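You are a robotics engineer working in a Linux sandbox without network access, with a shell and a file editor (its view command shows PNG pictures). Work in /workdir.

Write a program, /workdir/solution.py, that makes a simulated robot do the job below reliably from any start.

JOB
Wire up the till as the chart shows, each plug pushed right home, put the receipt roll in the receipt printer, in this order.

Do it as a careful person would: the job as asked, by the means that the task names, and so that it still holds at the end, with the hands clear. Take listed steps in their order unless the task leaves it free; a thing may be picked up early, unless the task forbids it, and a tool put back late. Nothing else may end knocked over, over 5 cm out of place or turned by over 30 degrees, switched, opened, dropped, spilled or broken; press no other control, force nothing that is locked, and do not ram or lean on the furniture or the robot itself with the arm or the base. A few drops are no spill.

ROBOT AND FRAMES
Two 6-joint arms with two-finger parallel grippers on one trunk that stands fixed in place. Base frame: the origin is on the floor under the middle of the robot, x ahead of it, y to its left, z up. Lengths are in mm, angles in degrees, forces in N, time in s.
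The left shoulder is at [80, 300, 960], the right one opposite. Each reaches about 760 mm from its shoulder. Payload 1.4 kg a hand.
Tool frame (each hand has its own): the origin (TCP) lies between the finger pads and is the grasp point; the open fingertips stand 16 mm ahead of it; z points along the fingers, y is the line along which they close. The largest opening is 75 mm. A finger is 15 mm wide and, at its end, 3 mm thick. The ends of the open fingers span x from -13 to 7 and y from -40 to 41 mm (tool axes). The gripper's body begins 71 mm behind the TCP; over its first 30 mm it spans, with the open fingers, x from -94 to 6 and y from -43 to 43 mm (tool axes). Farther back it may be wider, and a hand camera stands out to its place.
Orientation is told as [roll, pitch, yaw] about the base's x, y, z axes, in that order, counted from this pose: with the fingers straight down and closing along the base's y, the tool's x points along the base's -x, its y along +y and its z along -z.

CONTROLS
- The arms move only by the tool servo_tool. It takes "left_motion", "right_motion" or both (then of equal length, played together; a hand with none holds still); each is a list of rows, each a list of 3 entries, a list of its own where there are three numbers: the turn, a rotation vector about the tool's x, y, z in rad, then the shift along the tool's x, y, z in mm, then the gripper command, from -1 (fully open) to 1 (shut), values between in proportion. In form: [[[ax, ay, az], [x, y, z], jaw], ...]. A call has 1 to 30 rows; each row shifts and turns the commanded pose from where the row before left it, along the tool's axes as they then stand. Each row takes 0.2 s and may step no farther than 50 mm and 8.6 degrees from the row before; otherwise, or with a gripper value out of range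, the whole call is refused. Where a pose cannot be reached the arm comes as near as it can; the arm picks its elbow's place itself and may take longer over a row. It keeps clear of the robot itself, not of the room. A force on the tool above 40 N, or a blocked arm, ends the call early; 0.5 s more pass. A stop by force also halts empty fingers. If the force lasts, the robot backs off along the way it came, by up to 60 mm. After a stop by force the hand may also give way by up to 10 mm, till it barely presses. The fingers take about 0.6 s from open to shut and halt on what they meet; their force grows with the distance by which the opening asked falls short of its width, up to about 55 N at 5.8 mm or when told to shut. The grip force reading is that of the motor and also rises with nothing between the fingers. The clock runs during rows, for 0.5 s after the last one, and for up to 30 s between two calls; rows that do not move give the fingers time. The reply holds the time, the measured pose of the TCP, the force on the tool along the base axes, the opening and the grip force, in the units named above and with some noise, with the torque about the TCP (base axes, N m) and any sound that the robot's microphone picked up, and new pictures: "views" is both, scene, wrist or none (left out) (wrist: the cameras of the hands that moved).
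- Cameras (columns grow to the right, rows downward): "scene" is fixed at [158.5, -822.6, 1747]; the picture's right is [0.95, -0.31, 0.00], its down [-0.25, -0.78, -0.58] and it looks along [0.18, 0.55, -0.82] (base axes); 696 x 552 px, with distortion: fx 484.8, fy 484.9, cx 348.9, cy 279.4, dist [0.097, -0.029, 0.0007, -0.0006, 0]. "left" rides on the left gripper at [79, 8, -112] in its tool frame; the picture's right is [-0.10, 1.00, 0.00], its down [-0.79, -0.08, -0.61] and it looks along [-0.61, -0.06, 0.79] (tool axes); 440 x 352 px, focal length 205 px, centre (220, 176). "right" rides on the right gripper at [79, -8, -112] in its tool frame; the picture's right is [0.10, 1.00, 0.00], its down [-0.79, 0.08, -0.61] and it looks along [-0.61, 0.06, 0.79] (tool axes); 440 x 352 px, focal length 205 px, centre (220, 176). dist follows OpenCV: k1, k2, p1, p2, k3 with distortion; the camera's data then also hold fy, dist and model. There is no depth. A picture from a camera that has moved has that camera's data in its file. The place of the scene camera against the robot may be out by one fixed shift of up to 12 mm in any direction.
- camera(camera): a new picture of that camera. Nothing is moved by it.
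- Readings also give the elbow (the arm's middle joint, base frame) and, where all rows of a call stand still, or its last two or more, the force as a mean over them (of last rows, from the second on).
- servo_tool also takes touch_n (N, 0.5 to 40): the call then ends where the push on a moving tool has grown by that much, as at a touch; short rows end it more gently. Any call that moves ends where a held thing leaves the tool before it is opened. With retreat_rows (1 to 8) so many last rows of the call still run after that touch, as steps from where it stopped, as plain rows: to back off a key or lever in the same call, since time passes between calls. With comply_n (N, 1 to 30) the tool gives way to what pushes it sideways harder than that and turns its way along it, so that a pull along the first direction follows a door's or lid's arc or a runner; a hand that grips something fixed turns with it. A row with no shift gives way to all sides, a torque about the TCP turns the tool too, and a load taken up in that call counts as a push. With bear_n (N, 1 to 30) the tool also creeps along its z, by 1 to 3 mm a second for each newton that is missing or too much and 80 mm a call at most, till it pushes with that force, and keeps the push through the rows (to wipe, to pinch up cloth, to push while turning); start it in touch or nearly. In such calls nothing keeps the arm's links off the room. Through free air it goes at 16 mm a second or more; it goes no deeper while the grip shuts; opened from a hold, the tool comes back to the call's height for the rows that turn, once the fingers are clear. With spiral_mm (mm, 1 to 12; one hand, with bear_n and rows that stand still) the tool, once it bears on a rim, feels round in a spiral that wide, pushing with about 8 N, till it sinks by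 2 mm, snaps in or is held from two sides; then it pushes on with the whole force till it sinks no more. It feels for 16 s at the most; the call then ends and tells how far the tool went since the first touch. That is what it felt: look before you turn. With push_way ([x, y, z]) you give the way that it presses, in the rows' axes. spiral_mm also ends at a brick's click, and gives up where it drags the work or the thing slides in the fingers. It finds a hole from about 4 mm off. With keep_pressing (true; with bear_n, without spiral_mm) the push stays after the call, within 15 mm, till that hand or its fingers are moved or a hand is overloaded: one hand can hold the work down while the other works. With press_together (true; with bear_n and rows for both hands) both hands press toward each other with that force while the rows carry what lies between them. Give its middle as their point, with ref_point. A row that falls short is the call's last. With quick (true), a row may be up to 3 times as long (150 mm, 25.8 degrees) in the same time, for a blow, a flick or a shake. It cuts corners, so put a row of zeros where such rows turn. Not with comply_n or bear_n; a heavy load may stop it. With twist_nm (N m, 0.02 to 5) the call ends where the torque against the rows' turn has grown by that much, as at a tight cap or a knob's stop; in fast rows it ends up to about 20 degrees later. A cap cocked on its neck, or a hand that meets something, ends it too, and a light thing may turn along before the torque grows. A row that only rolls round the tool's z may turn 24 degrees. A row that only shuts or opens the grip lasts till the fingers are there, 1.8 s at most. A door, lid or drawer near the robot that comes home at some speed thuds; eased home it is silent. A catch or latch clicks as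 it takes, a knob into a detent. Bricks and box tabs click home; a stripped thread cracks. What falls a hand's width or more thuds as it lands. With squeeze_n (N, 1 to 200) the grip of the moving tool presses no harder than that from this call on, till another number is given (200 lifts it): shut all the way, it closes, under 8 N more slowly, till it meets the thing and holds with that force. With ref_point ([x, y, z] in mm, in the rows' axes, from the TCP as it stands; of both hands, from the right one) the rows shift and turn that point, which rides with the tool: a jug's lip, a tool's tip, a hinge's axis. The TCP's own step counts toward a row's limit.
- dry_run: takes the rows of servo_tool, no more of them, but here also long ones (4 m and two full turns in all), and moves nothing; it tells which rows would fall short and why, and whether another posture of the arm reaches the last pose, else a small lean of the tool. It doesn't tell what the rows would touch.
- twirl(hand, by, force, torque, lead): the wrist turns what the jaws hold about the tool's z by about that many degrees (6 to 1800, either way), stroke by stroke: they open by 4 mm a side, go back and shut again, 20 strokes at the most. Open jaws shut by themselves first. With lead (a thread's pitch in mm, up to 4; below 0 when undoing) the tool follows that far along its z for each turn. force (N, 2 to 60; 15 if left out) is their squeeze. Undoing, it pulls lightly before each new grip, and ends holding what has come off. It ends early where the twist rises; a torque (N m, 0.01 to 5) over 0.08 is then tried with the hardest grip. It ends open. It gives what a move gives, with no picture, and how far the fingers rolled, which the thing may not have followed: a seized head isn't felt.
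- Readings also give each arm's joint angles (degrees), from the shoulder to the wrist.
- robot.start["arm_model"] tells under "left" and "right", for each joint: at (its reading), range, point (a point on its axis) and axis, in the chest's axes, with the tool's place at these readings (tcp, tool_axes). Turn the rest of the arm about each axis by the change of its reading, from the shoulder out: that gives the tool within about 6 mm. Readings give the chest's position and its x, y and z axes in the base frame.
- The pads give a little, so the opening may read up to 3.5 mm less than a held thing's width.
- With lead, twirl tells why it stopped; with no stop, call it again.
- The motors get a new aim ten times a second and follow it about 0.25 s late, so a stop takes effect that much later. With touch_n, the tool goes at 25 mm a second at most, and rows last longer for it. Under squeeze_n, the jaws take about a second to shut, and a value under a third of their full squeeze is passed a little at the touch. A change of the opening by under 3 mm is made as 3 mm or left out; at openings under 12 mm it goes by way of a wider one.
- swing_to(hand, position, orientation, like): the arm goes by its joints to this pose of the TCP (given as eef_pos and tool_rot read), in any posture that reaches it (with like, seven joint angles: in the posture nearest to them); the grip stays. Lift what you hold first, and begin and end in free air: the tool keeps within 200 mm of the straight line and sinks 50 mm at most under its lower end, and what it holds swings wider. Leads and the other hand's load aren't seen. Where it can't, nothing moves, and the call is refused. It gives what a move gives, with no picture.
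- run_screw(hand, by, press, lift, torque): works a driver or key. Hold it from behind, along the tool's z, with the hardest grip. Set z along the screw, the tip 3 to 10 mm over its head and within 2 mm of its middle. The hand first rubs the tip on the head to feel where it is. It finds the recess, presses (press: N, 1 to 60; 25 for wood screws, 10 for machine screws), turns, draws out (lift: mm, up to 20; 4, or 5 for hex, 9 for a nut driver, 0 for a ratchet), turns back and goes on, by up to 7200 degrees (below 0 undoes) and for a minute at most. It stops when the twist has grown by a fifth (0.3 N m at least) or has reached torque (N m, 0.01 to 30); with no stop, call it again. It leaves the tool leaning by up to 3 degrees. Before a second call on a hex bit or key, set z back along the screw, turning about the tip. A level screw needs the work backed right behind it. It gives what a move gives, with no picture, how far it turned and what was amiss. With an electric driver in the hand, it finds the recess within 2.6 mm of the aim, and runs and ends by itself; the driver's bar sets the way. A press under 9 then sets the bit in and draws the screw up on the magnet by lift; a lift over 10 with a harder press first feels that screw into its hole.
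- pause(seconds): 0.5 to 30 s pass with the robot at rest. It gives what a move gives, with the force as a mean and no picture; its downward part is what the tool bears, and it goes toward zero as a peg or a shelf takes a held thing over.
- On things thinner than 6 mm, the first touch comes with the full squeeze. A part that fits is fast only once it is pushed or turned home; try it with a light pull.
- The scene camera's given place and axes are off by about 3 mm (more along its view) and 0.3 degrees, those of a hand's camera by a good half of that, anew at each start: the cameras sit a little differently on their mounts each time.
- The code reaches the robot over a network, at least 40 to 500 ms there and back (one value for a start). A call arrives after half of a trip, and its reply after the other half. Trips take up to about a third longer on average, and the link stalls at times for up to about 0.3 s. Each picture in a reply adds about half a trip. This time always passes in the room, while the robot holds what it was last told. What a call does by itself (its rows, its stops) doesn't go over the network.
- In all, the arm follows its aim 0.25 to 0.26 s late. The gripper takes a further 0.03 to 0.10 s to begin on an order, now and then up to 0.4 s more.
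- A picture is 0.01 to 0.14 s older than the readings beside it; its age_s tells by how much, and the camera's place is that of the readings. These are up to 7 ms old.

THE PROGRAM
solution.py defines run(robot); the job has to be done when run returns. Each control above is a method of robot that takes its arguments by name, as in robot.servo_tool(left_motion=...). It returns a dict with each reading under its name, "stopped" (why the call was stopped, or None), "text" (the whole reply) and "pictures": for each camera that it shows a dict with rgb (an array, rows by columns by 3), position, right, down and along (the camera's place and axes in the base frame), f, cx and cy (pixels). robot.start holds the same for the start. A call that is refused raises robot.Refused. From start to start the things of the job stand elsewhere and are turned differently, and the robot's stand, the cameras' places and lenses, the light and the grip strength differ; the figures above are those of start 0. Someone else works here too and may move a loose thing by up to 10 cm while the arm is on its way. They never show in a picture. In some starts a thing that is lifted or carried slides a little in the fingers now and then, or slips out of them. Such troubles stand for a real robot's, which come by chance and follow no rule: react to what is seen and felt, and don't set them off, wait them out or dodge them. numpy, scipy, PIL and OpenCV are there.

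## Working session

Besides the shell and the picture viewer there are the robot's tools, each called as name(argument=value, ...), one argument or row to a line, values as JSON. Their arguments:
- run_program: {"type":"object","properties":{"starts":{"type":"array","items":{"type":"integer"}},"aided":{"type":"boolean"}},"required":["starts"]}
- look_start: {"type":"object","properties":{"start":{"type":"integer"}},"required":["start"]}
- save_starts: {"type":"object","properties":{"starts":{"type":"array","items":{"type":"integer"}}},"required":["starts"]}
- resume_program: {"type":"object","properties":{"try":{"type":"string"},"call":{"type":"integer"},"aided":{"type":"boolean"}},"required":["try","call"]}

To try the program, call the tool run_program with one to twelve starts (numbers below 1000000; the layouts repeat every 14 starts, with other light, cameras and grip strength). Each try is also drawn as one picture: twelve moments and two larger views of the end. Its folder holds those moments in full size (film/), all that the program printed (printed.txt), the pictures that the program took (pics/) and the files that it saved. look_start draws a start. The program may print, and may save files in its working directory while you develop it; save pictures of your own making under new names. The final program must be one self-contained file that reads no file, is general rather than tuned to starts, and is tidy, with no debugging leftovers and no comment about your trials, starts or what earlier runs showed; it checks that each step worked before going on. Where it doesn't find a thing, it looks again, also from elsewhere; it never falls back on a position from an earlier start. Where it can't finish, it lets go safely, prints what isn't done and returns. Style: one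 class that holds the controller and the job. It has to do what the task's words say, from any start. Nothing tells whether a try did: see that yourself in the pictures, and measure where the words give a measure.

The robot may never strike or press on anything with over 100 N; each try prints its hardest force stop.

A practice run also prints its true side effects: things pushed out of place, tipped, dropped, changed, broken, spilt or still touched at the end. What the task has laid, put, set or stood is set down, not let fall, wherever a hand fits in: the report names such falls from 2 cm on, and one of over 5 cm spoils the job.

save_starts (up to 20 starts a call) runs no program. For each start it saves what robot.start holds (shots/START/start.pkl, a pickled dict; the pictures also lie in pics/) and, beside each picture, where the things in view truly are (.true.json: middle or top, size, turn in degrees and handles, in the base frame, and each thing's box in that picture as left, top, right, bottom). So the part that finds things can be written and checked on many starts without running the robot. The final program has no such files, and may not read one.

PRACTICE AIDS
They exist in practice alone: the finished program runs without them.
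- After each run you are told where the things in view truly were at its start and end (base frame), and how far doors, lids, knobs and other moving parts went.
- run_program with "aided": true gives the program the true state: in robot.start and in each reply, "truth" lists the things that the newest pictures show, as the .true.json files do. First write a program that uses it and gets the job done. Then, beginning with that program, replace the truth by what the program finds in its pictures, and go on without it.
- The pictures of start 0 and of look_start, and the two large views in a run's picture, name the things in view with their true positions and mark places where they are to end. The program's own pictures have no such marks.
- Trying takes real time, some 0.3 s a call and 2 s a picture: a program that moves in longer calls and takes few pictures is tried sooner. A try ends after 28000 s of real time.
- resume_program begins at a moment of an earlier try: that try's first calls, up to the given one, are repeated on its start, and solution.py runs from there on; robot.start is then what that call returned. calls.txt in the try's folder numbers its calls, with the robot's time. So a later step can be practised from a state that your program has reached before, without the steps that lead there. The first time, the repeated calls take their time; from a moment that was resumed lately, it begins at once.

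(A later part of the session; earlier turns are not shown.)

```bash
cd /workdir && ls && wc -l src/*.py dev/*.py && cat src/a_model.py
```

```text
__pycache__
build.sh
dev
pics
runs
shots
solution.py
src
start0
   203 src/a_model.py
    90 src/b_scene.py
   145 src/c_marks.py
   195 src/d_plugs.py
   317 src/e_core.py
   341 src/f_job.py
    13 dev/avg.py
    33 dev/ba0.py
    37 dev/ba1.py
    32 dev/base.py
    21 dev/boxes.py
    53 dev/common.py
    50 dev/dbg.py
   111 dev/direct.py
    61 dev/exp.py
    22 dev/fake.py
    20 dev/ff.py
    13 dev/gaps.py
    13 dev/gm.py
    46 dev/kfit.py
    41 dev/kin.py
  1291 dev/main.py
     0 dev/none.py
    68 dev/plug0.py
    33 dev/plug1.py
    16 dev/stiff.py
    13 dev/t1.py
    16 dev/t2.py
    26 dev/t3.py
     8 dev/t4.py
    75 dev/track0.py
  3403 total
"""Wire up the till as its chart shows, then put the receipt roll in the printer.

Lengths are in mm. Poses are 4 x 4 matrices, given in the till's frame unless named otherwise:
its origin is on the table under the till's POWER socket, x points into the devices, y to the
left and z up. A plug's own x points along its nose, from the middle of its body.
"""
from collections import Counter, namedtuple
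from itertools import islice, product
from types import SimpleNamespace

import cv2
import numpy as np
from scipy.linalg import block_diag
from scipy.spatial.transform import Rotation
from scipy.special import ndtr

# ---------------------------------------------------------------- what the things are like

TABLE_HEIGHT = 740.0
LIGHT, DARK = (170, 175, 175), (42, 43, 47)
PAINT = {"white": (225, 225, 220), "yellow": (225, 185, 25), "red": (185, 40, 40),
         "green": (35, 130, 60), "blue": (38, 88, 195)}
HOLE = {"white": (5.5, 5.5), "yellow": (12.8, 8.8), "red": (12.8, 8.8), "green": (13, 5.4), "blue": (13, 5.4)}

# The chart joins the two sockets of each colour. Name: colour, place, shade of the face.
SOCKETS = {
    "till POWER": ("white", np.array([0, -0.4, 103]), LIGHT),
    "till PRINTER": ("yellow", np.array([0, -50.2, 103]), LIGHT),
    "till DRAWER": ("red", np.array([0, -100, 103]), LIGHT),
    "till CARDS": ("green", np.array([0, -149.8, 103]), LIGHT),
    "till SCANNER": ("blue", np.array([0, -199.6, 103]), LIGHT),
    "power supply": ("white", np.array([0, 235, 30]), DARK),
    "receipt printer": ("yellow", np.array([0, 130, 40]), DARK),
    "cash drawer": ("red", np.array([0, -160, 40]), DARK),
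    "card reader": ("green", np.array([0, -305, 40]), LIGHT),
    "scanner": ("blue", np.array([0, -415, 40]), DARK),
}

# Outer boxes of the bolted-down devices: low corner, high corner, shade.
DEVICES = {
    "power supply": ((0, 200, 0), (110, 270, 58), DARK),
    "receipt printer": ((0, 72, 0), (160, 188, 74), DARK),
    "cash drawer": ((0, -240, 0), (330, 40, 80), DARK),
    "till": ((0, -235, 80), (135, 35, 146), LIGHT),
    "card reader": ((0, -342, 0), (125, -266, 68), LIGHT),
    "scanner": ((0, -458, 0), (90, -372, 150), DARK),
}
BACKGROUND = [((200, -240, 0), (500, 500, 450)), ((-300, 490, -740), (500, 600, 900))]

# A plug's body: length, width, height and edge radius; then the length of its nose.
PLUG = {"white": (30, 13, 13, 1.2, 10), "yellow": (28, 16, 14, 2.0, 13), "red": (28, 16, 14, 2.0, 13),
        "green": (30, 17, 11, 1.5, 9), "blue": (30, 17, 11, 1.5, 9)}
LEAD_LENGTH = 300.0
ROLL_RADIUS, ROLL_WIDTH = 23.5, 57.0
BAY = np.array([54.0, 130.3, 40.0])  # the middle of a roll that lies in the printer

# ---------------------------------------------------------------- what the hand is like

# Corners of a finger in the tool frame, with y counted outward from its inner face.
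FINGER = np.array([(7.5, 0, 14.5), (0, 0, 16.3), (-17, 0, 1), (-45, 0, -40), (-58, 0, -70), (14, 0, -70),
                   (7.5, 3, 14.5), (0, 3, 16.3), (14, 22, -70), (14, 22, -55), (-58, 22, -70)], float)
PAD = np.array([2.0, 0.0, 8.0])  # the middle of the patch with which the fingertips hold a plug
GRIPPER_ROW = 236  # a hand camera's picture shows only the gripper from this row on
FULL_OPENING = 75.0

# How far off these may be: the till's first guessed pose; then, for each arm, its joints' zeros,
# its stand and its camera's mount. What is left of a joint's error drifts with posture, or is play.
ERROR_SPREAD = np.array([25, 25, 1.5, 0.1, 0.1, 5] + 2 * ([3] * 6 + [1.5] * 3 + [1.5] * 3 + [0.25] * 3))
DRIFT, PLAY = 0.25, 0.12

# ---------------------------------------------------------------- geometry

FINGERS_DOWN = np.diag([-1.0, 1.0, -1.0])


def frame(position=(0, 0, 0), axes=np.eye(3)):
    pose = np.eye(4)
    pose[:3, :3], pose[:3, 3] = axes, position
    return pose


def inverse(pose):
    return frame(-pose[:3, 3] @ pose[:3, :3], pose[:3, :3].T)


def carry(pose, points):
    return np.asarray(points) @ pose[:3, :3].T + pose[:3, 3]


def shifted(pose, shift):
    return frame(pose[:3, 3] + shift, pose[:3, :3])


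def turn(vector):
    """The rotation matrix of a rotation vector in radians."""
    return cv2.Rodrigues(np.array(vector, float))[0]


def turn_vector(axes):
    return Rotation.from_matrix(axes).as_rotvec()


def euler(roll=0.0, pitch=0.0, yaw=0.0):
    return Rotation.from_euler("xyz", [roll, pitch, yaw], degrees=True).as_matrix()


def heading(pose):
    return np.degrees(np.arctan2(pose[1, 0], pose[0, 0]))


def distance(pose, other):
    return np.linalg.norm(pose[:3, 3] - other[:3, 3])


def nudged(pose, step):
    """The pose shifted by step[:3] and turned about its origin by step[3:] degrees."""
    return frame(pose[:3, 3] + step[:3], turn(np.radians(step[3:])) @ pose[:3, :3])


def difference(goal, pose):
    """The step that nudges pose onto goal."""
    return np.r_[goal[:3, 3] - pose[:3, 3], np.degrees(turn_vector(goal[:3, :3] @ pose[:3, :3].T))]


def between(start, goal, shift, angle):
    """Evenly spaced poses after start up to goal, at most shift mm and angle degrees apart."""
    step = difference(goal, start)
    count = max(1, int(np.ceil(max(np.linalg.norm(step[:3]) / shift, np.linalg.norm(step[3:]) / angle))))
    return [nudged(start, step * (i + 1) / count) for i in range(count)]


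def lattice(*axes):
    return np.stack(np.meshgrid(*axes, indexing="ij"), -1).astype(float)


def box_distance(points, low, high):
    """Signed distance of the points from a box."""
    outside = np.maximum(np.subtract(low, points), np.subtract(points, high))
    return np.linalg.norm(np.maximum(outside, 0), axis=-1) + np.minimum(outside.max(-1), 0)


def forward(arm, joints):
    """Tool pose in the base frame at these joint angles, and its change with each angle (per degree)."""
    axes, shift, hinges, points = np.eye(3), np.zeros(3), [], []
    for axis, point, angle in zip(arm.axes, arm.points, np.radians(joints - arm.zero)):
        hinges.append(axes @ axis)
        points.append(axes @ point + shift)
        step = turn(axis * angle)
        shift, axes = shift + axes @ (point - step @ point), axes @ step
    pose = frame(shift, axes) @ arm.tool
    return pose, np.vstack([np.radians(np.cross(hinges, pose[:3, 3] - np.array(points))).T, np.transpose(hinges)])


def solve_joints(arm, goal, joints, spare=6):
    """Joint angles near the given ones for a tool pose in the base frame, and the miss that remains."""
    scale = np.array([1, 1, 1, 3, 3, 3.0])
    for _ in range(25):
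        pose, jacobian = forward(arm, joints)
        miss, jacobian = difference(goal, pose) * scale, jacobian * scale[:, None]
        if np.abs(miss).max() < 0.003:
            break
        step = np.linalg.solve(jacobian.T @ jacobian + 0.01 * np.eye(6), jacobian.T @ miss)
        joints = np.clip(joints + step * min(1, 25 / np.abs(step).max()), arm.limits[0] + spare, arm.limits[1] - spare)
    return joints, np.linalg.norm(miss)


def hand_axes(yaw=0.0, tilt=0.0, lean=0.0):
    """The hand's axes with its fingers tilted forward, then leant to the left, then turned."""
    return euler(lean, 0, yaw) @ euler(pitch=-tilt) @ FINGERS_DOWN


def finger_corners(opening):
    """The corners of the two fingers in the tool frame."""
    return np.array([(FINGER + [0, opening / 2, 0]) * [1, side, 1] for side in (1, -1)])


def hand_balls(opening):
    """Centres and radii of balls that outline the hand, with its wrist and its camera, in the tool frame."""
    corners = finger_corners(opening)
    edges = [np.linspace(corners[:, a], corners[:, b], 6)
             for a, b in ((2, 3), (3, 4), (0, 5), (6, 9), (7, 10), (1, 2), (8, 10))]
    body = lattice(np.linspace(-94, 10, 9), np.linspace(-46, 46, 3), [-71, -101])
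    points = np.vstack([np.reshape(edges, (-1, 3)), body.reshape(-1, 3)])
    round_parts = [(-43, 0, -130, 36), (-43, 0, -170, 45), (-43, 0, -235, 48),
                   (82, 0, -116, 24), (55, 0, -114, 10), (30, 0, -114, 10)]
    return np.vstack([np.c_[points, np.zeros(len(points))], round_parts])


def grip_pose(kind, pose, grip):
    """The hand's pose for a grip on a plug or the roll that lies at this pose."""
    axes = euler(yaw=heading(pose)) @ hand_axes(grip.skew, grip.tilt, grip.lean)
    hand = frame(carry(pose, (grip.slide, 0, 0)) - axes @ PAD, axes)
    if kind == "roll":
        return shifted(hand, [0, 0, grip.lift])
    lowest = carry(hand, finger_corners(PLUG[kind][1] + grip.room))[..., 2].min()
    return shifted(hand, [0, 0, pose[2, 3] - PLUG[kind][2] / 2 + grip.lift - lowest])


def seated(socket, depth, offset=(0, 0)):
    """The pose of a plug whose nose is so deep in a socket, or that far off it in y and z."""
    colour, place, _ = SOCKETS[socket]
    return frame(place + [depth - PLUG[colour][0] / 2 - PLUG[colour][4], *offset])
```

```bash
cd /workdir && cat src/e_core.py
```

```text
# ---------------------------------------------------------------- the robot and its job

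JOINTS = [0, 1, 3, 4, 5, 6]  # the readings that belong to real joints
SLACK = np.array([0.33, 1.1, 0.88, 0.85, 0.75, 0.72])  # degrees a joint trails its aim, through friction
STIFFNESS = np.array([80.0, 80.0, 80.0, 10.0, 10.0, 10.0])  # N m per rad
STILL = 4  # rows that let an arm come to rest


# How the hand is turned against a thing, how much wider the fingers stand than it, and where on it they land.
Grip = namedtuple("Grip", "tilt lean skew room slide lift")


class Setback(Exception):
    """A step did not work."""


def tool_reading(reply, name):
    return frame(reply[name + "_eef_pos"], euler(*reply[name + "_tool_rot"]) @ FINGERS_DOWN)


class TillJob:
    def __init__(self, robot):
        self.robot, self.reply = robot, robot.start
        self.arms = [self.make_arm(name, first) for name, first in (("left", 6), ("right", 21))]
        self.take(robot.start)
        for arm in self.arms:
            arm.aim = arm.rest = arm.joints
        self.rough = self.till = np.eye(4)  # the till in the base frame: first guess and best estimate
        self.errors, self.fixes, self.fit = np.zeros(len(ERROR_SPREAD)), [], None
        self.plugs, self.roll = [], None
        self.setbacks, self.dice = Counter(), np.random.default_rng(0)
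        self.litter = {colour: np.zeros(TABLE_GRID.shape[:2], np.float32) for colour in PAINT}

    def make_arm(self, name, first):
        start = self.robot.start
        model, chest = start["arm_model"][name], np.array(start["chest position"])
        axes, limits = np.array(model["axis"])[JOINTS], np.array(model["range"])[JOINTS].T
        arm = SimpleNamespace(
            name=name, side=1 if name == "left" else -1, axes=axes / np.linalg.norm(axes, axis=1)[:, None],
            points=np.array(model["point"])[JOINTS] + chest, zero=np.array(model["at"])[JOINTS],
            limits=limits,
            tool=frame(model["tcp"] + chest, Rotation.from_matrix(np.transpose(model["tool_axes"])).as_matrix()),
            joints=np.array(start[name + "_joint angles"])[JOINTS], slack=np.array([-SLACK, SLACK]),
            errors=slice(first, first + 15), travel=0.0, opening=FULL_OPENING, width=FULL_OPENING, held=None,
            table=np.array([-0.2, 0.15]), ready=False, parked=False)
        arm.mount = inverse(tool_reading(start, name)) @ make_view(start["pictures"][name]).pose
        return arm

    # ------------------------------------------------------------ where the hands truly are

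    def model(self, arm, joints, drift=0):
        """The hand's and its camera's pose, and how the camera's changes with the errors and the joints."""
        offsets, stand, mount = np.split(self.errors[arm.errors], [6, 9])
        tool, jacobian = forward(arm, joints + offsets + drift)
        hand = inverse(self.till) @ shifted(tool, stand)
        camera = hand @ nudged(arm.mount, mount)

        def at_camera(axes, pivot):
            change = np.kron(np.eye(2), axes)
            change[:3, 3:] = np.radians(np.cross(axes.T, camera[:3, 3] - pivot)).T
            return change

        by_joints = at_camera(self.till[:3, :3].T, hand[:3, 3]) @ jacobian
        by_errors = np.zeros((6, len(self.errors)))
        by_errors[:, :6] = -at_camera(self.till[:3, :3].T, 0)
        by_errors[:, arm.errors] = np.hstack([by_joints, -by_errors[:, :3], np.kron(np.eye(2), hand[:3, :3])])
        return hand, camera, by_errors, by_joints

    def likeness(self, arm, joints, travel):
        """Covariance of the joints' leftover error in this posture with that at each fix."""
        apart = np.linalg.norm([fix.joints - joints for fix in self.fixes], axis=1)
        since = np.abs([fix.travel - travel for fix in self.fixes])
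        return ([fix.arm is arm for fix in self.fixes]
                * (DRIFT ** 2 * np.exp(-(apart / 50) ** 2 / 2) + PLAY ** 2 * np.exp(-since / 15)))

    def calibrate(self):
        """Fit the till's place and the arms' errors to all camera poses measured so far."""
        self.fixes = self.fixes[-120:]
        likeness = np.kron([self.likeness(fix.arm, fix.joints, fix.travel) for fix in self.fixes], np.ones((6, 6)))
        for _ in range(3 if len(self.fixes) < 12 else 1):
            _, cameras, by_errors, by_joints = zip(*(self.model(fix.arm, fix.joints) for fix in self.fixes))
            misses = np.concatenate([difference(fix.pose, camera) for fix, camera in zip(self.fixes, cameras)])
            by_errors, by_joints = np.vstack(by_errors), np.vstack(by_joints)
            trust = np.linalg.inv((by_errors * ERROR_SPREAD ** 2) @ by_errors.T + likeness * (by_joints @ by_joints.T)
                                  + block_diag(*(fix.noise for fix in self.fixes)))
            weights = trust @ (misses + by_errors @ self.errors)
            self.errors = ERROR_SPREAD ** 2 * (weights @ by_errors)
            self.till = nudged(self.rough, self.errors[:6])
        self.fit = SimpleNamespace(by_errors=by_errors, by_joints=by_joints, trust=trust, weights=weights)

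    def drift(self, arm, joints):
        if not self.fixes:
            return np.zeros(6)
        travel = arm.travel + np.linalg.norm(joints - arm.joints)
        return np.repeat(self.likeness(arm, joints, travel), 6) * self.fit.weights @ self.fit.by_joints

    def hand(self, arm, joints=None):
        joints = arm.joints if joints is None else joints
        return self.model(arm, joints, self.drift(arm, joints))[0]

    def joints_for(self, arm, pose, near=None):
        """The joint readings at which the hand is truly at this pose, or None if it is out of reach."""
        offsets, stand, _ = np.split(self.errors[arm.errors], [6, 9])
        goal = shifted(self.till @ pose, -stand)
        if near is None:
            wrist = carry(goal, [-43, 0, -240]) - arm.points[0]
            near = np.array([-arm.side * np.degrees(np.arctan2(wrist[1], wrist[0])), 25, 90, 30, 90, 0]) - offsets
        joints, miss = solve_joints(arm, goal, near + offsets)
        return None if miss > 0.5 else joints - offsets - self.drift(arm, joints - offsets)

    def look(self, arm):
        """Take a picture with a hand's camera; the sockets in it improve the calibration."""
        self.drive(arm, [], still=1, views="wrist")
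        view = make_view(self.reply["pictures"][arm.name])
        view.hand, view.pose, by_errors, by_joints = self.model(arm, arm.joints, self.drift(arm, arm.joints))
        view.table, plug_held = arm.table, arm.held is not None and arm.held is not self.roll
        if plug_held:
            self.sight_held(view, arm.held)
        self.mask_gripper(view, arm, arm.held if plug_held else None)
        unmarked = view.free.copy()
        for plug in self.plugs:
            pose = view.pose @ plug.in_camera if plug is arm.held else plug.pose
            if carry(inverse(view.pose), pose[:3, 3])[2] > 60:
                for part in plug_parts(plug.kind):
                    cover(view.free, project(view, carry(pose, part)), 1 if plug is arm.held else 2)
        covariance = ((by_errors * ERROR_SPREAD ** 2) @ by_errors.T + (DRIFT ** 2 + PLAY ** 2) * by_joints @ by_joints.T
                      + np.diag([0.3] * 3 + [0.1] * 3) ** 2)
        if self.fixes:
            shared = ((by_errors * ERROR_SPREAD ** 2) @ self.fit.by_errors.T
                      + by_joints @ self.fit.by_joints.T * np.repeat(self.likeness(arm, arm.joints, arm.travel), 6))
            covariance -= shared @ self.fit.trust @ shared.T
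        view.marks, pose, noise = track(view, covariance)
        if view.marks:
            self.fixes.append(SimpleNamespace(arm=arm, joints=arm.joints, travel=arm.travel, pose=pose, noise=noise))
            self.calibrate()
            view.hand, view.pose, _, _ = self.model(arm, arm.joints, self.drift(arm, arm.joints))
        view.free, view.mount = unmarked, inverse(view.hand) @ view.pose
        hue = table_hue(view)
        view.table = arm.table = arm.table if hue is None else hue
        return view

    @staticmethod
    def sight_held(view, plug):
        """Measure how a plug sits in the fingers."""
        view.free[GRIPPER_ROW:] = 0
        pose, plug.share = fit_outline(view, view.pose @ plug.gripped, plug.kind, (0.5, 3, 2, 0.4, 0.4, 0.4), (6, 3, 2, 1.5))
        plug.in_camera = inverse(view.pose) @ pose

    @staticmethod
    def mask_gripper(view, arm, plug=None):
        """Mask the fingers; a plug between them tells more closely where they are."""
        view.free[GRIPPER_ROW:] = 0
        middle, margin = ((arm.mount @ plug.in_camera)[1, 3], 2) if plug else (0, 5)
        for finger in finger_corners(arm.width):
            cover(view.free, project(view, finger + [0, middle, 0], arm.mount), margin)

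    def in_hand(self, arm):
        """The pose of the held thing in the tool frame."""
        return nudged(arm.mount, self.errors[arm.errors][9:]) @ arm.held.in_camera

    # ------------------------------------------------------------ moving

    def take(self, reply):
        """Note the readings of a reply."""
        self.reply = reply
        for arm in self.arms:
            rounded = np.array(reply[arm.name + "_joint angles"])[JOINTS]
            joints = solve_joints(arm, tool_reading(reply, arm.name), rounded, 0)[0]
            arm.travel += max(0.0, np.linalg.norm(joints - arm.joints) - 0.15)
            arm.joints, arm.width = joints, reply[arm.name + "_width"]

    def drive(self, arm, aims, still=STILL, **options):
        """Lead the joints' aims through these values; False if the robot stopped on the way."""
        jaw, rows, aims = 1 - 2 * arm.opening / FULL_OPENING, [], list(aims) or [arm.aim]
        pose = forward(arm, arm.aim)[0]
        for aim in aims + aims[-1:] * (still - 1):
            for step in between(pose, forward(arm, aim)[0], 45, 8):
                move, pose = inverse(pose) @ step, step
                rows.append([turn_vector(move[:3, :3]).tolist(), move[:3, 3].tolist(), jaw])
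        arm.aim = aims[-1]
        for first in range(0, len(rows), 30):
            self.take(self.robot.servo_tool(**{arm.name + "_motion": rows[first:first + 30]}, **options))
            if self.reply["stopped"] or "commanded pose" in self.reply["text"]:
                arm.aim = arm.joints
                break
        if arm.held and arm.width < arm.held.width - 4:
            raise Setback(f"the {arm.held.kind} slipped out of the fingers")
        return arm.aim is aims[-1]

    def follow(self, arm, poses, pace=30.0):
        """Move the hand through these poses at pace mm a row, leading each joint by its slack."""
        pose, joints, lead, aims = self.hand(arm), arm.joints, np.clip(arm.aim - arm.joints, *arm.slack), []
        for goal in poses:
            for pose in between(pose, goal, pace, pace / 5):
                following = self.joints_for(arm, pose, joints)
                if following is None or np.abs(following - joints).max() > 30:
                    raise Setback("a pose is out of reach")
                change, joints = following - joints, following
                lead = np.where(change > 0.03, arm.slack[1], np.where(change < -0.03, arm.slack[0], lead))
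                aims.append(joints + 0.85 * lead)
        if not self.drive(arm, aims):
            raise Setback(f"the arm was stopped ({self.reply['stopped']})")

    def settle(self, arm, goal, within=1.0, tries=6, weights=(1, 1, 1, 0.7, 0.7, 0.7)):
        """Correct the joints' aims until the hand is within so many mm of the goal."""
        for _ in range(tries):
            joints = self.joints_for(arm, goal, arm.joints)
            if joints is None or np.linalg.norm(difference(goal, self.hand(arm)) * weights) < within:
                return
            before, gap, want = arm.joints, arm.aim - arm.joints, joints - arm.joints
            lead = np.where(want > 0, np.maximum(gap, 0.85 * arm.slack[1]), np.minimum(gap, 0.85 * arm.slack[0]))
            self.drive(arm, [np.where(np.abs(want) > 0.025 * within, joints + lead, arm.aim)])
            moved, gap = arm.joints - before, arm.aim - arm.joints
            for way, sign in enumerate((-1, 1)):
                arm.slack[way] = np.where((sign * moved > 0.04) & (np.abs(gap) < 2 * SLACK), gap, arm.slack[way])

    def give(self, arm, joints):
        """How far each joint's aim has to lead for a push of 1 N into the sockets."""
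        return np.degrees(self.till[:3, 0] @ np.degrees(forward(arm, joints)[1][:3]) / 1000 / STIFFNESS)

    def press(self, arm, goal, force):
        """Push toward a pose with a pulse of force along x (or pull, if it is negative), keeping the wrist straight."""
        joints = self.joints_for(arm, goal, arm.joints)
        if joints is None:
            raise Setback("a pose is out of reach")
        advance = np.linalg.solve(forward(arm, joints)[1], np.r_[self.till[:3, 0] * np.sign(force), 0, 0, 0])
        lead = np.where(abs(advance) > 0.02, 0.85 * np.where(advance > 0, arm.slack[1], arm.slack[0]),
                        np.clip(arm.aim - arm.joints, *arm.slack))
        ramp = np.r_[1:abs(force):4.5] * np.sign(force)
        forces = np.r_[ramp, force, force, force, ramp[::-1]]
        self.drive(arm, joints + lead + np.outer(forces, self.give(arm, joints)))

    def relax(self, arm):
        self.drive(arm, [arm.joints])

    def set_jaws(self, arm, opening, **options):
        arm.opening = opening
        self.drive(arm, [], still=6, **options)

    # ------------------------------------------------------------ finding a way

    def obstacles(self, arm):
        """Boxes round what this arm's hand has to keep clear of."""
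        boxes = [box[:2] for box in DEVICES.values()] + BACKGROUND
        boxes += [SOCKETS[plug.socket][1] + np.array([(-42, -9, -7), (0, 9, 7)]) for plug in self.plugs if plug.socket]
        other = self.arms[arm is self.arms[0]]
        bodies = [(carry(self.hand(other, other.rest), hand_balls(20)[:, :3]), 40)]
        if self.roll and self.roll is not arm.held:
            bodies.append((carry(self.roll.pose, shape_of("roll")[0]), 1))
        return np.array(boxes + [(points.min(0) - margin, points.max(0) + margin) for points, margin in bodies])

    def clearances(self, arm, poses, opening, load=np.zeros((0, 3)), boxes=None):
        """The distance of the hand and its load from the obstacles, at each of these poses."""
        balls = np.vstack([hand_balls(opening), np.c_[load, np.zeros(len(load))]])
        boxes = self.obstacles(arm) if boxes is None else boxes
        return np.array([(box_distance(carry(pose, balls[:, :3])[:, None], boxes[:, 0], boxes[:, 1]) - balls[:, 3:]).min()
                         for pose in poses])

    def reaches(self, arm, poses, joints=None):
        """Whether the arm can pass through these poses without a jump of its joints."""
        for pose in poses:
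            before, joints = joints, self.joints_for(arm, pose, joints)
            if joints is None or (before is not None and np.abs(joints - before).max() > 30):
                return False
        return True

    def travel(self, arm, goal, height=150.0, pull=(0, 0, 0)):
        """Take the hand to a pose by a short free way that crosses at this height or more.

        pull shifts the top of the first rise, so that a lead in the hand stays slack."""
        start, opening, load = self.hand(arm), max(arm.width, arm.opening), np.zeros((0, 3))
        if arm.held:
            shape = shape_of("roll")[0] if arm.held is self.roll else np.vstack(plug_parts(arm.held.kind))
            load = carry(self.in_hand(arm), shape)
        ends = self.clearances(arm, [start, goal], opening, load)
        ways = []
        for level, back, share, upright in product(height + np.array([0, 45, 90]), (1000, -70, -130), (1, 0), (0, 1)):
            if share == 0 and not np.any(pull):
                continue
            up, over = (shifted(pose, [min(0, back - pose[0, 3]), 0, max(0, level - pose[2, 3])])
                        for pose in (shifted(start, np.multiply(pull, share)), goal))
            middle = (up[:3, 3] + over[:3, 3]) / 2
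            stops = [start, up] + [frame(middle, hand_axes(self.bearing(arm, middle), 25))] * upright + [over, goal]
            way = [pose for a, b in zip(stops, stops[1:]) for pose in between(a, b, 30, 6)]
            ways.append((len(way) + 10 * (1 - share), way))
        boxes, rated = self.obstacles(arm), []
        for length, way in sorted(ways, key=lambda item: item[0]):
            if rated and length > min(rated)[0]:
                break
            apart = np.linalg.norm([[pose[:3, 3] - end[:3, 3] for end in (start, goal)] for pose in way], axis=2)
            wanted = np.minimum((ends - 2 + 0.1 * apart).min(1), 18)
            lack = (wanted - self.clearances(arm, way, opening, load, boxes)).max()
            if lack < 10 and self.reaches(arm, way, arm.joints):
                rated.append((length + 4 * max(lack, 0), len(rated), way))
        if not rated:
            raise Setback("there is no free way")
        arm.parked = False
        self.follow(arm, min(rated)[2])

    def bearing(self, arm, point):
        """The direction of a point from the arm's shoulder."""
        way = point - carry(inverse(self.till), arm.points[0])
        return np.degrees(np.arctan2(way[1], way[0]))

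    def park(self, arm):
        """Draw an arm back to its own side."""
        for out in (460, 380, 320, 260):
            pose = inverse(self.till) @ frame((280, arm.side * out, TABLE_HEIGHT + 200), FINGERS_DOWN)
            joints = self.joints_for(arm, pose)
            if not arm.parked and joints is not None and self.clearances(arm, [pose], 20)[0] > 20:
                self.travel(arm, pose, 170)
                arm.parked, arm.rest = True, joints

    def turn_to(self, arm):
        """Make room for this arm to work."""
        self.park(self.arms[arm is self.arms[0]])
```

```bash
cd /workdir && cat src/f_job.py
```

```text
    # ------------------------------------------------------------ finding the things

    def find_till(self):
        """Place the till roughly from whole pictures, then exactly from its sockets."""
        pictures = self.robot.start["pictures"]
        for _ in range(3):
            views = [make_view(pictures[name]) for name in ("left", "right", "scene")]
            for view, arm in zip(views, self.arms):
                self.mask_gripper(view, arm)
            for place in rough_places(views)[:2]:
                self.rough = self.till = place
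                for arm in self.arms:
                    self.lock_on(arm)
                if self.fixes:
                    return
            pictures = {name: self.robot.camera(camera=name)["pictures"][name] for name in pictures}
        raise Setback("the till was not found")

    def lock_on(self, arm):
        """Look at the sockets from several sides, to learn how this arm truly stands to them."""
        middle = np.clip(0.6 * self.hand(arm)[1, 3] - 20, -200, 60)
        arm.opening, seen = 3, 0
        for x, aside, z, yaw, tilt in ((-130, 0, 175, 0, 30), (-100, -40, 115, -25, 40), (-100, 40, 115, 25, 40),
                                       (-190, 0, 175, 0, 40), (-170, -100, 175, 15, 45), (-230, -60, 150, -10, 50)):
            pose = frame((x, middle + aside, z), hand_axes(yaw, tilt))
            if seen < 3 and (seen or z > 140) and self.reaches(arm, [pose]):
                try:
                    self.travel(arm, pose, z)
                    seen += self.look(arm).marks > 1
                except Setback:
                    continue
        arm.ready, arm.rest = seen > 1, arm.joints
        if self.fixes:
            self.park(arm)

    def arms_for(self, *points):
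        """The arms that can work, each with the cost of using it at these points, the best first."""
        costs = [(sum(abs(carry(self.till, point)[1] - arm.points[0][1]) for point in points) / 60 + 2 * arm.parked, arm)
                 for arm in self.arms if arm.ready]
        return sorted(costs, key=lambda item: item[0])

    def look_at(self, point, yaw=0.0):
        """Look down on a point of the table and note what lies there."""
        for (tilt, ahead), (_, arm) in product(((0, 15), (20, 70), (40, 170)), self.arms_for(point)):
            for way in (yaw, self.bearing(arm, point)):
                place = np.r_[point[:2], 165] - euler(yaw=way)[:, 0] * ahead
                pose = frame(np.minimum(place, [-110, 400, 165]), hand_axes(way, tilt))
                if self.clearances(arm, [pose], 3)[0] > 20 and self.reaches(arm, [pose]):
                    self.turn_to(arm)
                    arm.opening = 3
                    self.travel(arm, pose)
                    return self.note_table(self.look(arm))

    def note_table(self, view):
        """Bring the list of loose plugs, the roll's place and the map of litter up to date."""
        found = spot_roll(view)
        if found and (self.roll is None or found[0] > 0.6):
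            self.roll = SimpleNamespace(kind="roll", pose=found[1])
        plugged = [plug for plug in self.plugs if plug.socket]
        covered = [carry(plug.pose, plug_parts(plug.kind)[0] * [1.5, 1, 1]) for plug in plugged]
        if self.roll:
            covered.append(carry(self.roll.pose, shape_of("roll")[0] * 1.15))
        shown, paints, found = read_table(view, covered)
        loose = [SimpleNamespace(kind=colour, pose=pose, socket=None, share=share, fresh=True)
                 for share, colour, pose in found]
        for plug in self.plugs:
            around = carry(plug.pose, lattice([-20, 0, 20], [-12, 12], [0])[:, :, 0])
            if not (plug.socket or sample(shown.astype(np.float32), grid_cells(around)).min() > 0.5):
                plug.share *= 0.9
                loose.append(plug)
        self.plugs = plugged
        for plug in sorted(loose, key=lambda plug: -plug.share):
            alike = [other for other in self.plugs if other.kind == plug.kind]
            if len(alike) < 2 and all(other.socket or distance(other.pose, plug.pose) > 25 for other in alike):
                self.plugs.append(plug)
        for colour, paint in paints.items():
            self.litter[colour][shown] = paint[shown]

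    def search(self, found):
        """Look over the table from one place after another until found() holds."""
        for x, y, yaw in ((-130, 280, 0), (-130, -20, 0), (-130, -280, 0), (-130, -500, 0), (-90, 400, -20),
                          (-190, 130, 20), (-70, 130, -20), (-190, -380, -20), (-70, -150, 20), (-60, -570, 25)):
            if found():
                break
            self.look_at(np.array([x, y, 0.0]), yaw)
        return found()

    # ------------------------------------------------------------ choosing how to take a plug

    def litter_at(self, plug, pose, xs, ys):
        """How much of these points round a plug's pose is covered by other leads."""
        cells = grid_cells(carry(pose, lattice(xs, ys, [0])[:, :, 0]))
        return np.max([sample(paint, cells) for colour, paint in self.litter.items() if colour != plug.kind], 0).mean()

    def grips(self, plug, pose, arm, options):
        """Those of the options (cost, grip) that this arm can use on a plug at this pose, the best first."""
        width, boxes, rated = PLUG[plug.kind][1], self.obstacles(arm), []
        for cost, grip in options:
            beside = np.linspace(width / 2 + 2, (width + grip.room) / 2 + 5, 6)
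            litter = self.litter_at(plug, pose, grip.slide + np.r_[-6:13:3], np.r_[-beside, beside])
            luck = 4 * self.dice.random() * min(self.setbacks[plug.kind], 3)
            rated.append((cost + luck + litter * (30 if grip.lift > 3 else 100), grip))
        for cost, grip in sorted(rated):
            hand = grip_pose(plug.kind, pose, grip)
            way = [hand, shifted(hand, [0, 0, 35]), self.hover(hand)]
            if self.clearances(arm, way, width + grip.room, boxes=boxes).min() > 4 and self.reaches(arm, way):
                yield cost, grip

    @staticmethod
    def hover(hand):
        """The pose from which the hand comes down to a grip: above it, and off the devices' faces."""
        return shifted(hand, [-np.clip(hand[0, 3] + 60, 0, 25), 0, 95])

    def can_seat(self, arm, socket, in_hand):
        """Whether this arm can push a plug home that it holds like this."""
        colour = SOCKETS[socket][0]
        way = [seated(socket, depth) @ inverse(in_hand) for depth in (PLUG[colour][4], -40)]
        joints = self.joints_for(arm, way[0])
        if joints is None or not self.reaches(arm, way, joints):
            return False
        pushing = joints + 24 * self.give(arm, joints)
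        return (((arm.limits[0] < pushing) & (pushing < arm.limits[1])).all()
                and self.clearances(arm, way, PLUG[colour][1]).min() > 4)

    def plan_grip(self, plug, pose, socket):
        """The best (cost, arm, grip) to take a plug at this pose straight to a socket, or None."""
        plans = []
        for arm_cost, arm in self.arms_for(pose[:3, 3], SOCKETS[socket][1]):
            held = {tilt: inverse(grip_pose(plug.kind, pose, Grip(tilt, 0, 0, 0, 0, 0))) @ pose for tilt in (47, 41, 34)}
            tilts = [tilt for tilt in held if self.can_seat(arm, socket, held[tilt])]
            options = [((47 - grip.tilt) / 3 + abs(grip.lean) / 2 + abs(grip.skew) / 4 + (22 - grip.room) / 5
                        + abs(grip.slide) / 2 + grip.lift, grip)
                       for grip in map(Grip._make, product(tilts, (0, 9, -9), (0, 12, -12), (22, 12), (0, -4), (0, 4.5)))]
            if not plans or arm_cost < plans[0][0]:
                plans += [(arm_cost + cost, arm, grip) for cost, grip in islice(self.grips(plug, pose, arm, options), 1)]
        return min(plans, key=lambda plan: plan[0], default=None)

    def anchor(self, plug):
        """Where a plug's lead is fast, if its other end is in a socket."""
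        return next((carry(other.pose, (-27, 0, 0)) for other in self.plugs if other.kind == plug.kind and other.socket), None)

    def free_places(self, plug, pose):
        """Poses on the open table, near this one, to which a plug's lead lets it go, the best first."""
        rated, anchor = [], self.anchor(plug)
        for x, aside, turning in product(np.r_[-80:-181:-25], np.r_[-150:151:30], np.r_[-120:121:30]):
            place = frame((x, pose[1, 3] + aside, PLUG[plug.kind][2] / 2), euler(yaw=heading(pose) + turning))
            if anchor is None or np.linalg.norm(carry(place, (-27, 0, 0)) - anchor) < LEAD_LENGTH - 25:
                litter = self.litter_at(plug, place, np.r_[-24:31:6], np.r_[-24:25:4])
                rated.append((distance(place, pose) / 10 + abs(turning) / 8 + 150 * litter, place))
        return [place for _, place in sorted(rated, key=lambda item: item[0])]

    def plan_shift(self, plug, socket):
        """How to move a plug that lies awkwardly to where it can be taken for a socket: (arm, grip, place)."""
        options = [(abs(grip.tilt - 20) / 10 + abs(grip.lean) / 3 + abs((grip.skew + 90) % 180 - 90) / 5
                    + (22 - grip.room) / 5 + grip.lift / 2, grip)
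                   for grip in map(Grip._make, product((35, 20, 0), (0, 10, -10, 18, -18, 26, -26),
                                                       (0, 20, -20, 180, 160, 200), (22, 12), (0,), (0, 4.5)))]
        ways = [(arm_cost + cost, arm, grip) for arm_cost, arm in self.arms_for(plug.pose[:3, 3])
                for cost, grip in islice(self.grips(plug, plug.pose, arm, options), 12)]
        for place in self.free_places(plug, plug.pose)[:250] if ways else []:
            for _, arm, grip in sorted(ways, key=lambda way: way[0]):
                square = grip._replace(lean=0, skew=180 * round(grip.skew / 180))
                if next(self.grips(plug, place, arm, [(0, square)]), None):
                    plan = self.plan_grip(plug, place, socket)
                    if plan and not (plan[2].lean or plan[2].skew):
                        return arm, grip, place
                    break
        raise Setback(f"a {plug.kind} plug lies out of reach")

    # ------------------------------------------------------------ taking and laying down

    def pick(self, arm, thing, grip):
        """Close in on a thing, looking as the hand comes nearer, and grip it."""
        width = PLUG[thing.kind][1]
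        self.turn_to(arm)
        arm.opening = width + grip.room
        self.travel(arm, self.hover(grip_pose(thing.kind, thing.pose, grip)), 130)
        for above, spread in ((25, (4, 4, 1, 1, 1, 6)), (15, (1.2, 3, 1.5, 0.7, 0.7, 3))):
            view = self.look(arm)
            pose, share = fit_outline(view, thing.pose, thing.kind, spread, (7, 4, 2.5, 1.5))
            if share < 0.45 or distance(pose, thing.pose) > 12:
                thing.fresh = False
                raise Setback(f"a {thing.kind} plug is not where it was")
            thing.pose = pose
            goal = shifted(grip_pose(thing.kind, pose, grip), [0, 0, above])
            self.follow(arm, [goal], 15)
            self.settle(arm, goal, grip.room / 8, 5)
        for above, tries in ((4, 3), (0, 0)):
            goal = shifted(grip_pose(thing.kind, thing.pose, grip), [0, 0, above])
            self.follow(arm, [goal], 6)
            self.settle(arm, goal, 1.8, tries)
        self.set_jaws(arm, 0)
        if abs(arm.width - (width - 1)) > 1.3:
            raise Setback(f"the fingers missed a {thing.kind} plug")
        held = inverse(self.hand(arm)) @ thing.pose
        ahead = held[:3, 0] * [1, 0, 1] / np.hypot(held[0, 0], held[2, 0])
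        across = np.array([0, np.sign(held[1, 1]), 0])
        held = frame(held[:3, 3] * [1, 0, 1], np.column_stack([ahead, across, np.cross(ahead, across)]))
        thing.gripped = thing.in_camera = inverse(nudged(arm.mount, self.errors[arm.errors][9:])) @ held
        arm.held, thing.width = thing, arm.width
        for plug in self.plugs:
            plug.fresh = False

    def slack_pull(self, arm):
        """The shift toward its other end that keeps the held plug's lead slack as it is lifted."""
        anchor = self.anchor(arm.held)
        way = np.zeros(3) if anchor is None else (anchor - self.hand(arm)[:3, 3]) * [1, 1, 0]
        return way * max(0, 1 - 0.77 * LEAD_LENGTH / max(np.linalg.norm(way), 1))

    def lay_down(self, arm, place):
        plug, in_hand = arm.held, self.in_hand(arm)
        hand = place @ inverse(in_hand)
        hand = shifted(hand, [0, 0, max(0, -carry(hand, finger_corners(plug.width))[..., 2].min())])
        self.travel(arm, shifted(hand, [0, 0, 25]), 60, self.slack_pull(arm))
        self.follow(arm, [shifted(hand, [0, 0, -1])], 8)
        self.let_go(arm, (0, 0, 60))

    def let_go(self, arm, away):
        """Open the fingers a little and draw the hand away by this shift."""
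        thing, width = arm.held, arm.width
        if thing:
            thing.pose, arm.held = self.hand(arm) @ self.in_hand(arm), None
        self.set_jaws(arm, min(FULL_OPENING, max(arm.opening, width + 14)))
        self.follow(arm, [shifted(self.hand(arm), away)], 12)

    # ------------------------------------------------------------ plugging in

    def nose(self, arm, socket):
        """Where the held plug's nose is from a socket's mouth."""
        length, _, _, _, nose = PLUG[arm.held.kind]
        return carry(self.hand(arm) @ self.in_hand(arm), (length / 2 + nose, 0, 0)) - SOCKETS[socket][1]

    def plug_in(self, arm, socket):
        """Carry the held plug to a socket, push it home and let go."""
        plug = arm.held

        def at(depth, offset=(0, 0)):
            return seated(socket, depth, offset) @ inverse(self.in_hand(arm))

        self.look(arm)
        self.travel(arm, at(-40, (0, -3)), max(at(0)[2, 3] + 20, 95), self.slack_pull(arm))
        self.look(arm)
        for offset in ((0, 0), (0, 0), (1.2, -1), (-1.2, 1), (-1.2, -1), (1.2, 1)):
            self.follow(arm, [at(-11, (0, -7))], 10)
            self.settle(arm, at(-11, (0, -7)), 2.5, 3)
            self.look(arm)
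            self.follow(arm, [at(-5, offset)], 6)
            self.settle(arm, at(-5, offset), 1, 5, (0.4, 1, 1, 0.6, 0.6, 0.6))
            self.look(arm)
            self.settle(arm, at(-4, offset), 0.6, 14, (0.3, 1, 1, 0.5, 0.5, 0.5))
            if self.push_home(arm, socket, lambda depth: at(depth, offset)):
                self.relax(arm)
                plug.socket = socket
                self.let_go(arm, (-25, 0, 50))
                plug.pose = seated(socket, PLUG[plug.kind][4] - 1)
                return
            for force in (-1.5, -4, -7, -11, -15):
                if self.nose(arm, socket)[0] > -4:
                    self.press(arm, at(min(self.nose(arm, socket)[0] - 5, -2)), force)
        raise Setback(f"a {plug.kind} plug did not go into the {socket} socket")

    def push_home(self, arm, socket, at):
        """Push with growing force until the plug snaps in; False if it stands on the socket's rim."""
        nose = PLUG[arm.held.kind][4]
        self.press(arm, at(0), 1.5)
        for force in (8, 15, 20, 24, 28, 28):
            self.press(arm, at(self.nose(arm, socket)[0] + 2.5), force)
            depth, *aside = self.nose(arm, socket)
            if "heard: snap" in self.reply["text"]:
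                return True
            if np.hypot(*aside) > 4.5 or (force >= 20 and depth < 2):
                return False
        return False

    def next_plug(self):
        """The (plug, socket, plan) that is best done next. The low sockets come first, as leads will hang before them."""
        taken, choices = [plug.socket for plug in self.plugs], []
        for socket, (colour, place, _) in SOCKETS.items():
            if socket not in taken and self.setbacks[socket] < 8:
                cost = 60 * socket.startswith("till") + 12 * self.setbacks[socket]
                loose = [plug for plug in self.plugs if plug.kind == colour and not plug.socket]
                for plug in loose or [None]:
                    drag = sum(max(0, np.linalg.norm(other.pose[:3, 3] - place) - 250) for other in loose if other is not plug)
                    choices.append((cost + (drag / 8 if plug else 30), plug, socket))
        best = (np.inf, None, None, None)
        for cost, plug, socket in sorted(choices, key=lambda choice: choice[0]):
            if cost < best[0]:
                plan = plug and self.plan_grip(plug, plug.pose, socket)
                best = min(best, (cost + (plan[0] if plan else 35), plug, socket, plan), key=lambda choice: choice[0])
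        return best[1:]

    def wire_up(self):
        self.search(lambda: len(self.plugs) == len(SOCKETS))
        while True:
            plug, socket, plan = self.next_plug()
            if socket is None:
                return
            try:
                self.work_on(plug, socket, plan)
            except Setback as setback:
                self.setbacks.update([socket, SOCKETS[socket][0]])
                self.recover(setback)

    def work_on(self, plug, socket, plan):
        """Take the next step toward having a plug in this socket."""
        colour = SOCKETS[socket][0]
        if plug is None:
            if not self.search(lambda: any(plug.kind == colour and not plug.socket for plug in self.plugs)):
                raise Setback(f"a {colour} plug was not found")
        elif not plug.fresh:
            plug.fresh = True
            self.look_at(plug.pose[:3, 3])
        elif plan:
            self.pick(plan[1], plug, plan[2])
            self.plug_in(plan[1], socket)
        else:
            self.setbacks[socket] += 0.5
            arm, grip, place = self.plan_shift(plug, socket)
            self.pick(arm, plug, grip)
            self.lay_down(arm, place)

    def recover(self, setback):
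        """After a setback, leave both hands empty and off the table."""
        for arm in self.arms:
            if arm.held and arm.width < arm.held.width - 4:
                arm.held.pose[:2, 3], arm.held = self.hand(arm)[:2, 3], None
            if arm.held:
                pose = self.hand(arm) @ self.in_hand(arm)
                self.lay_down(arm, self.free_places(arm.held, pose)[0])
            elif self.hand(arm)[2, 3] < 60:
                self.let_go(arm, (0, 0, 60))

    def run(self):
        self.find_till()
        self.wire_up()
        for arm in self.arms:
            self.park(arm)


def run(robot):
    TillJob(robot).run()
```

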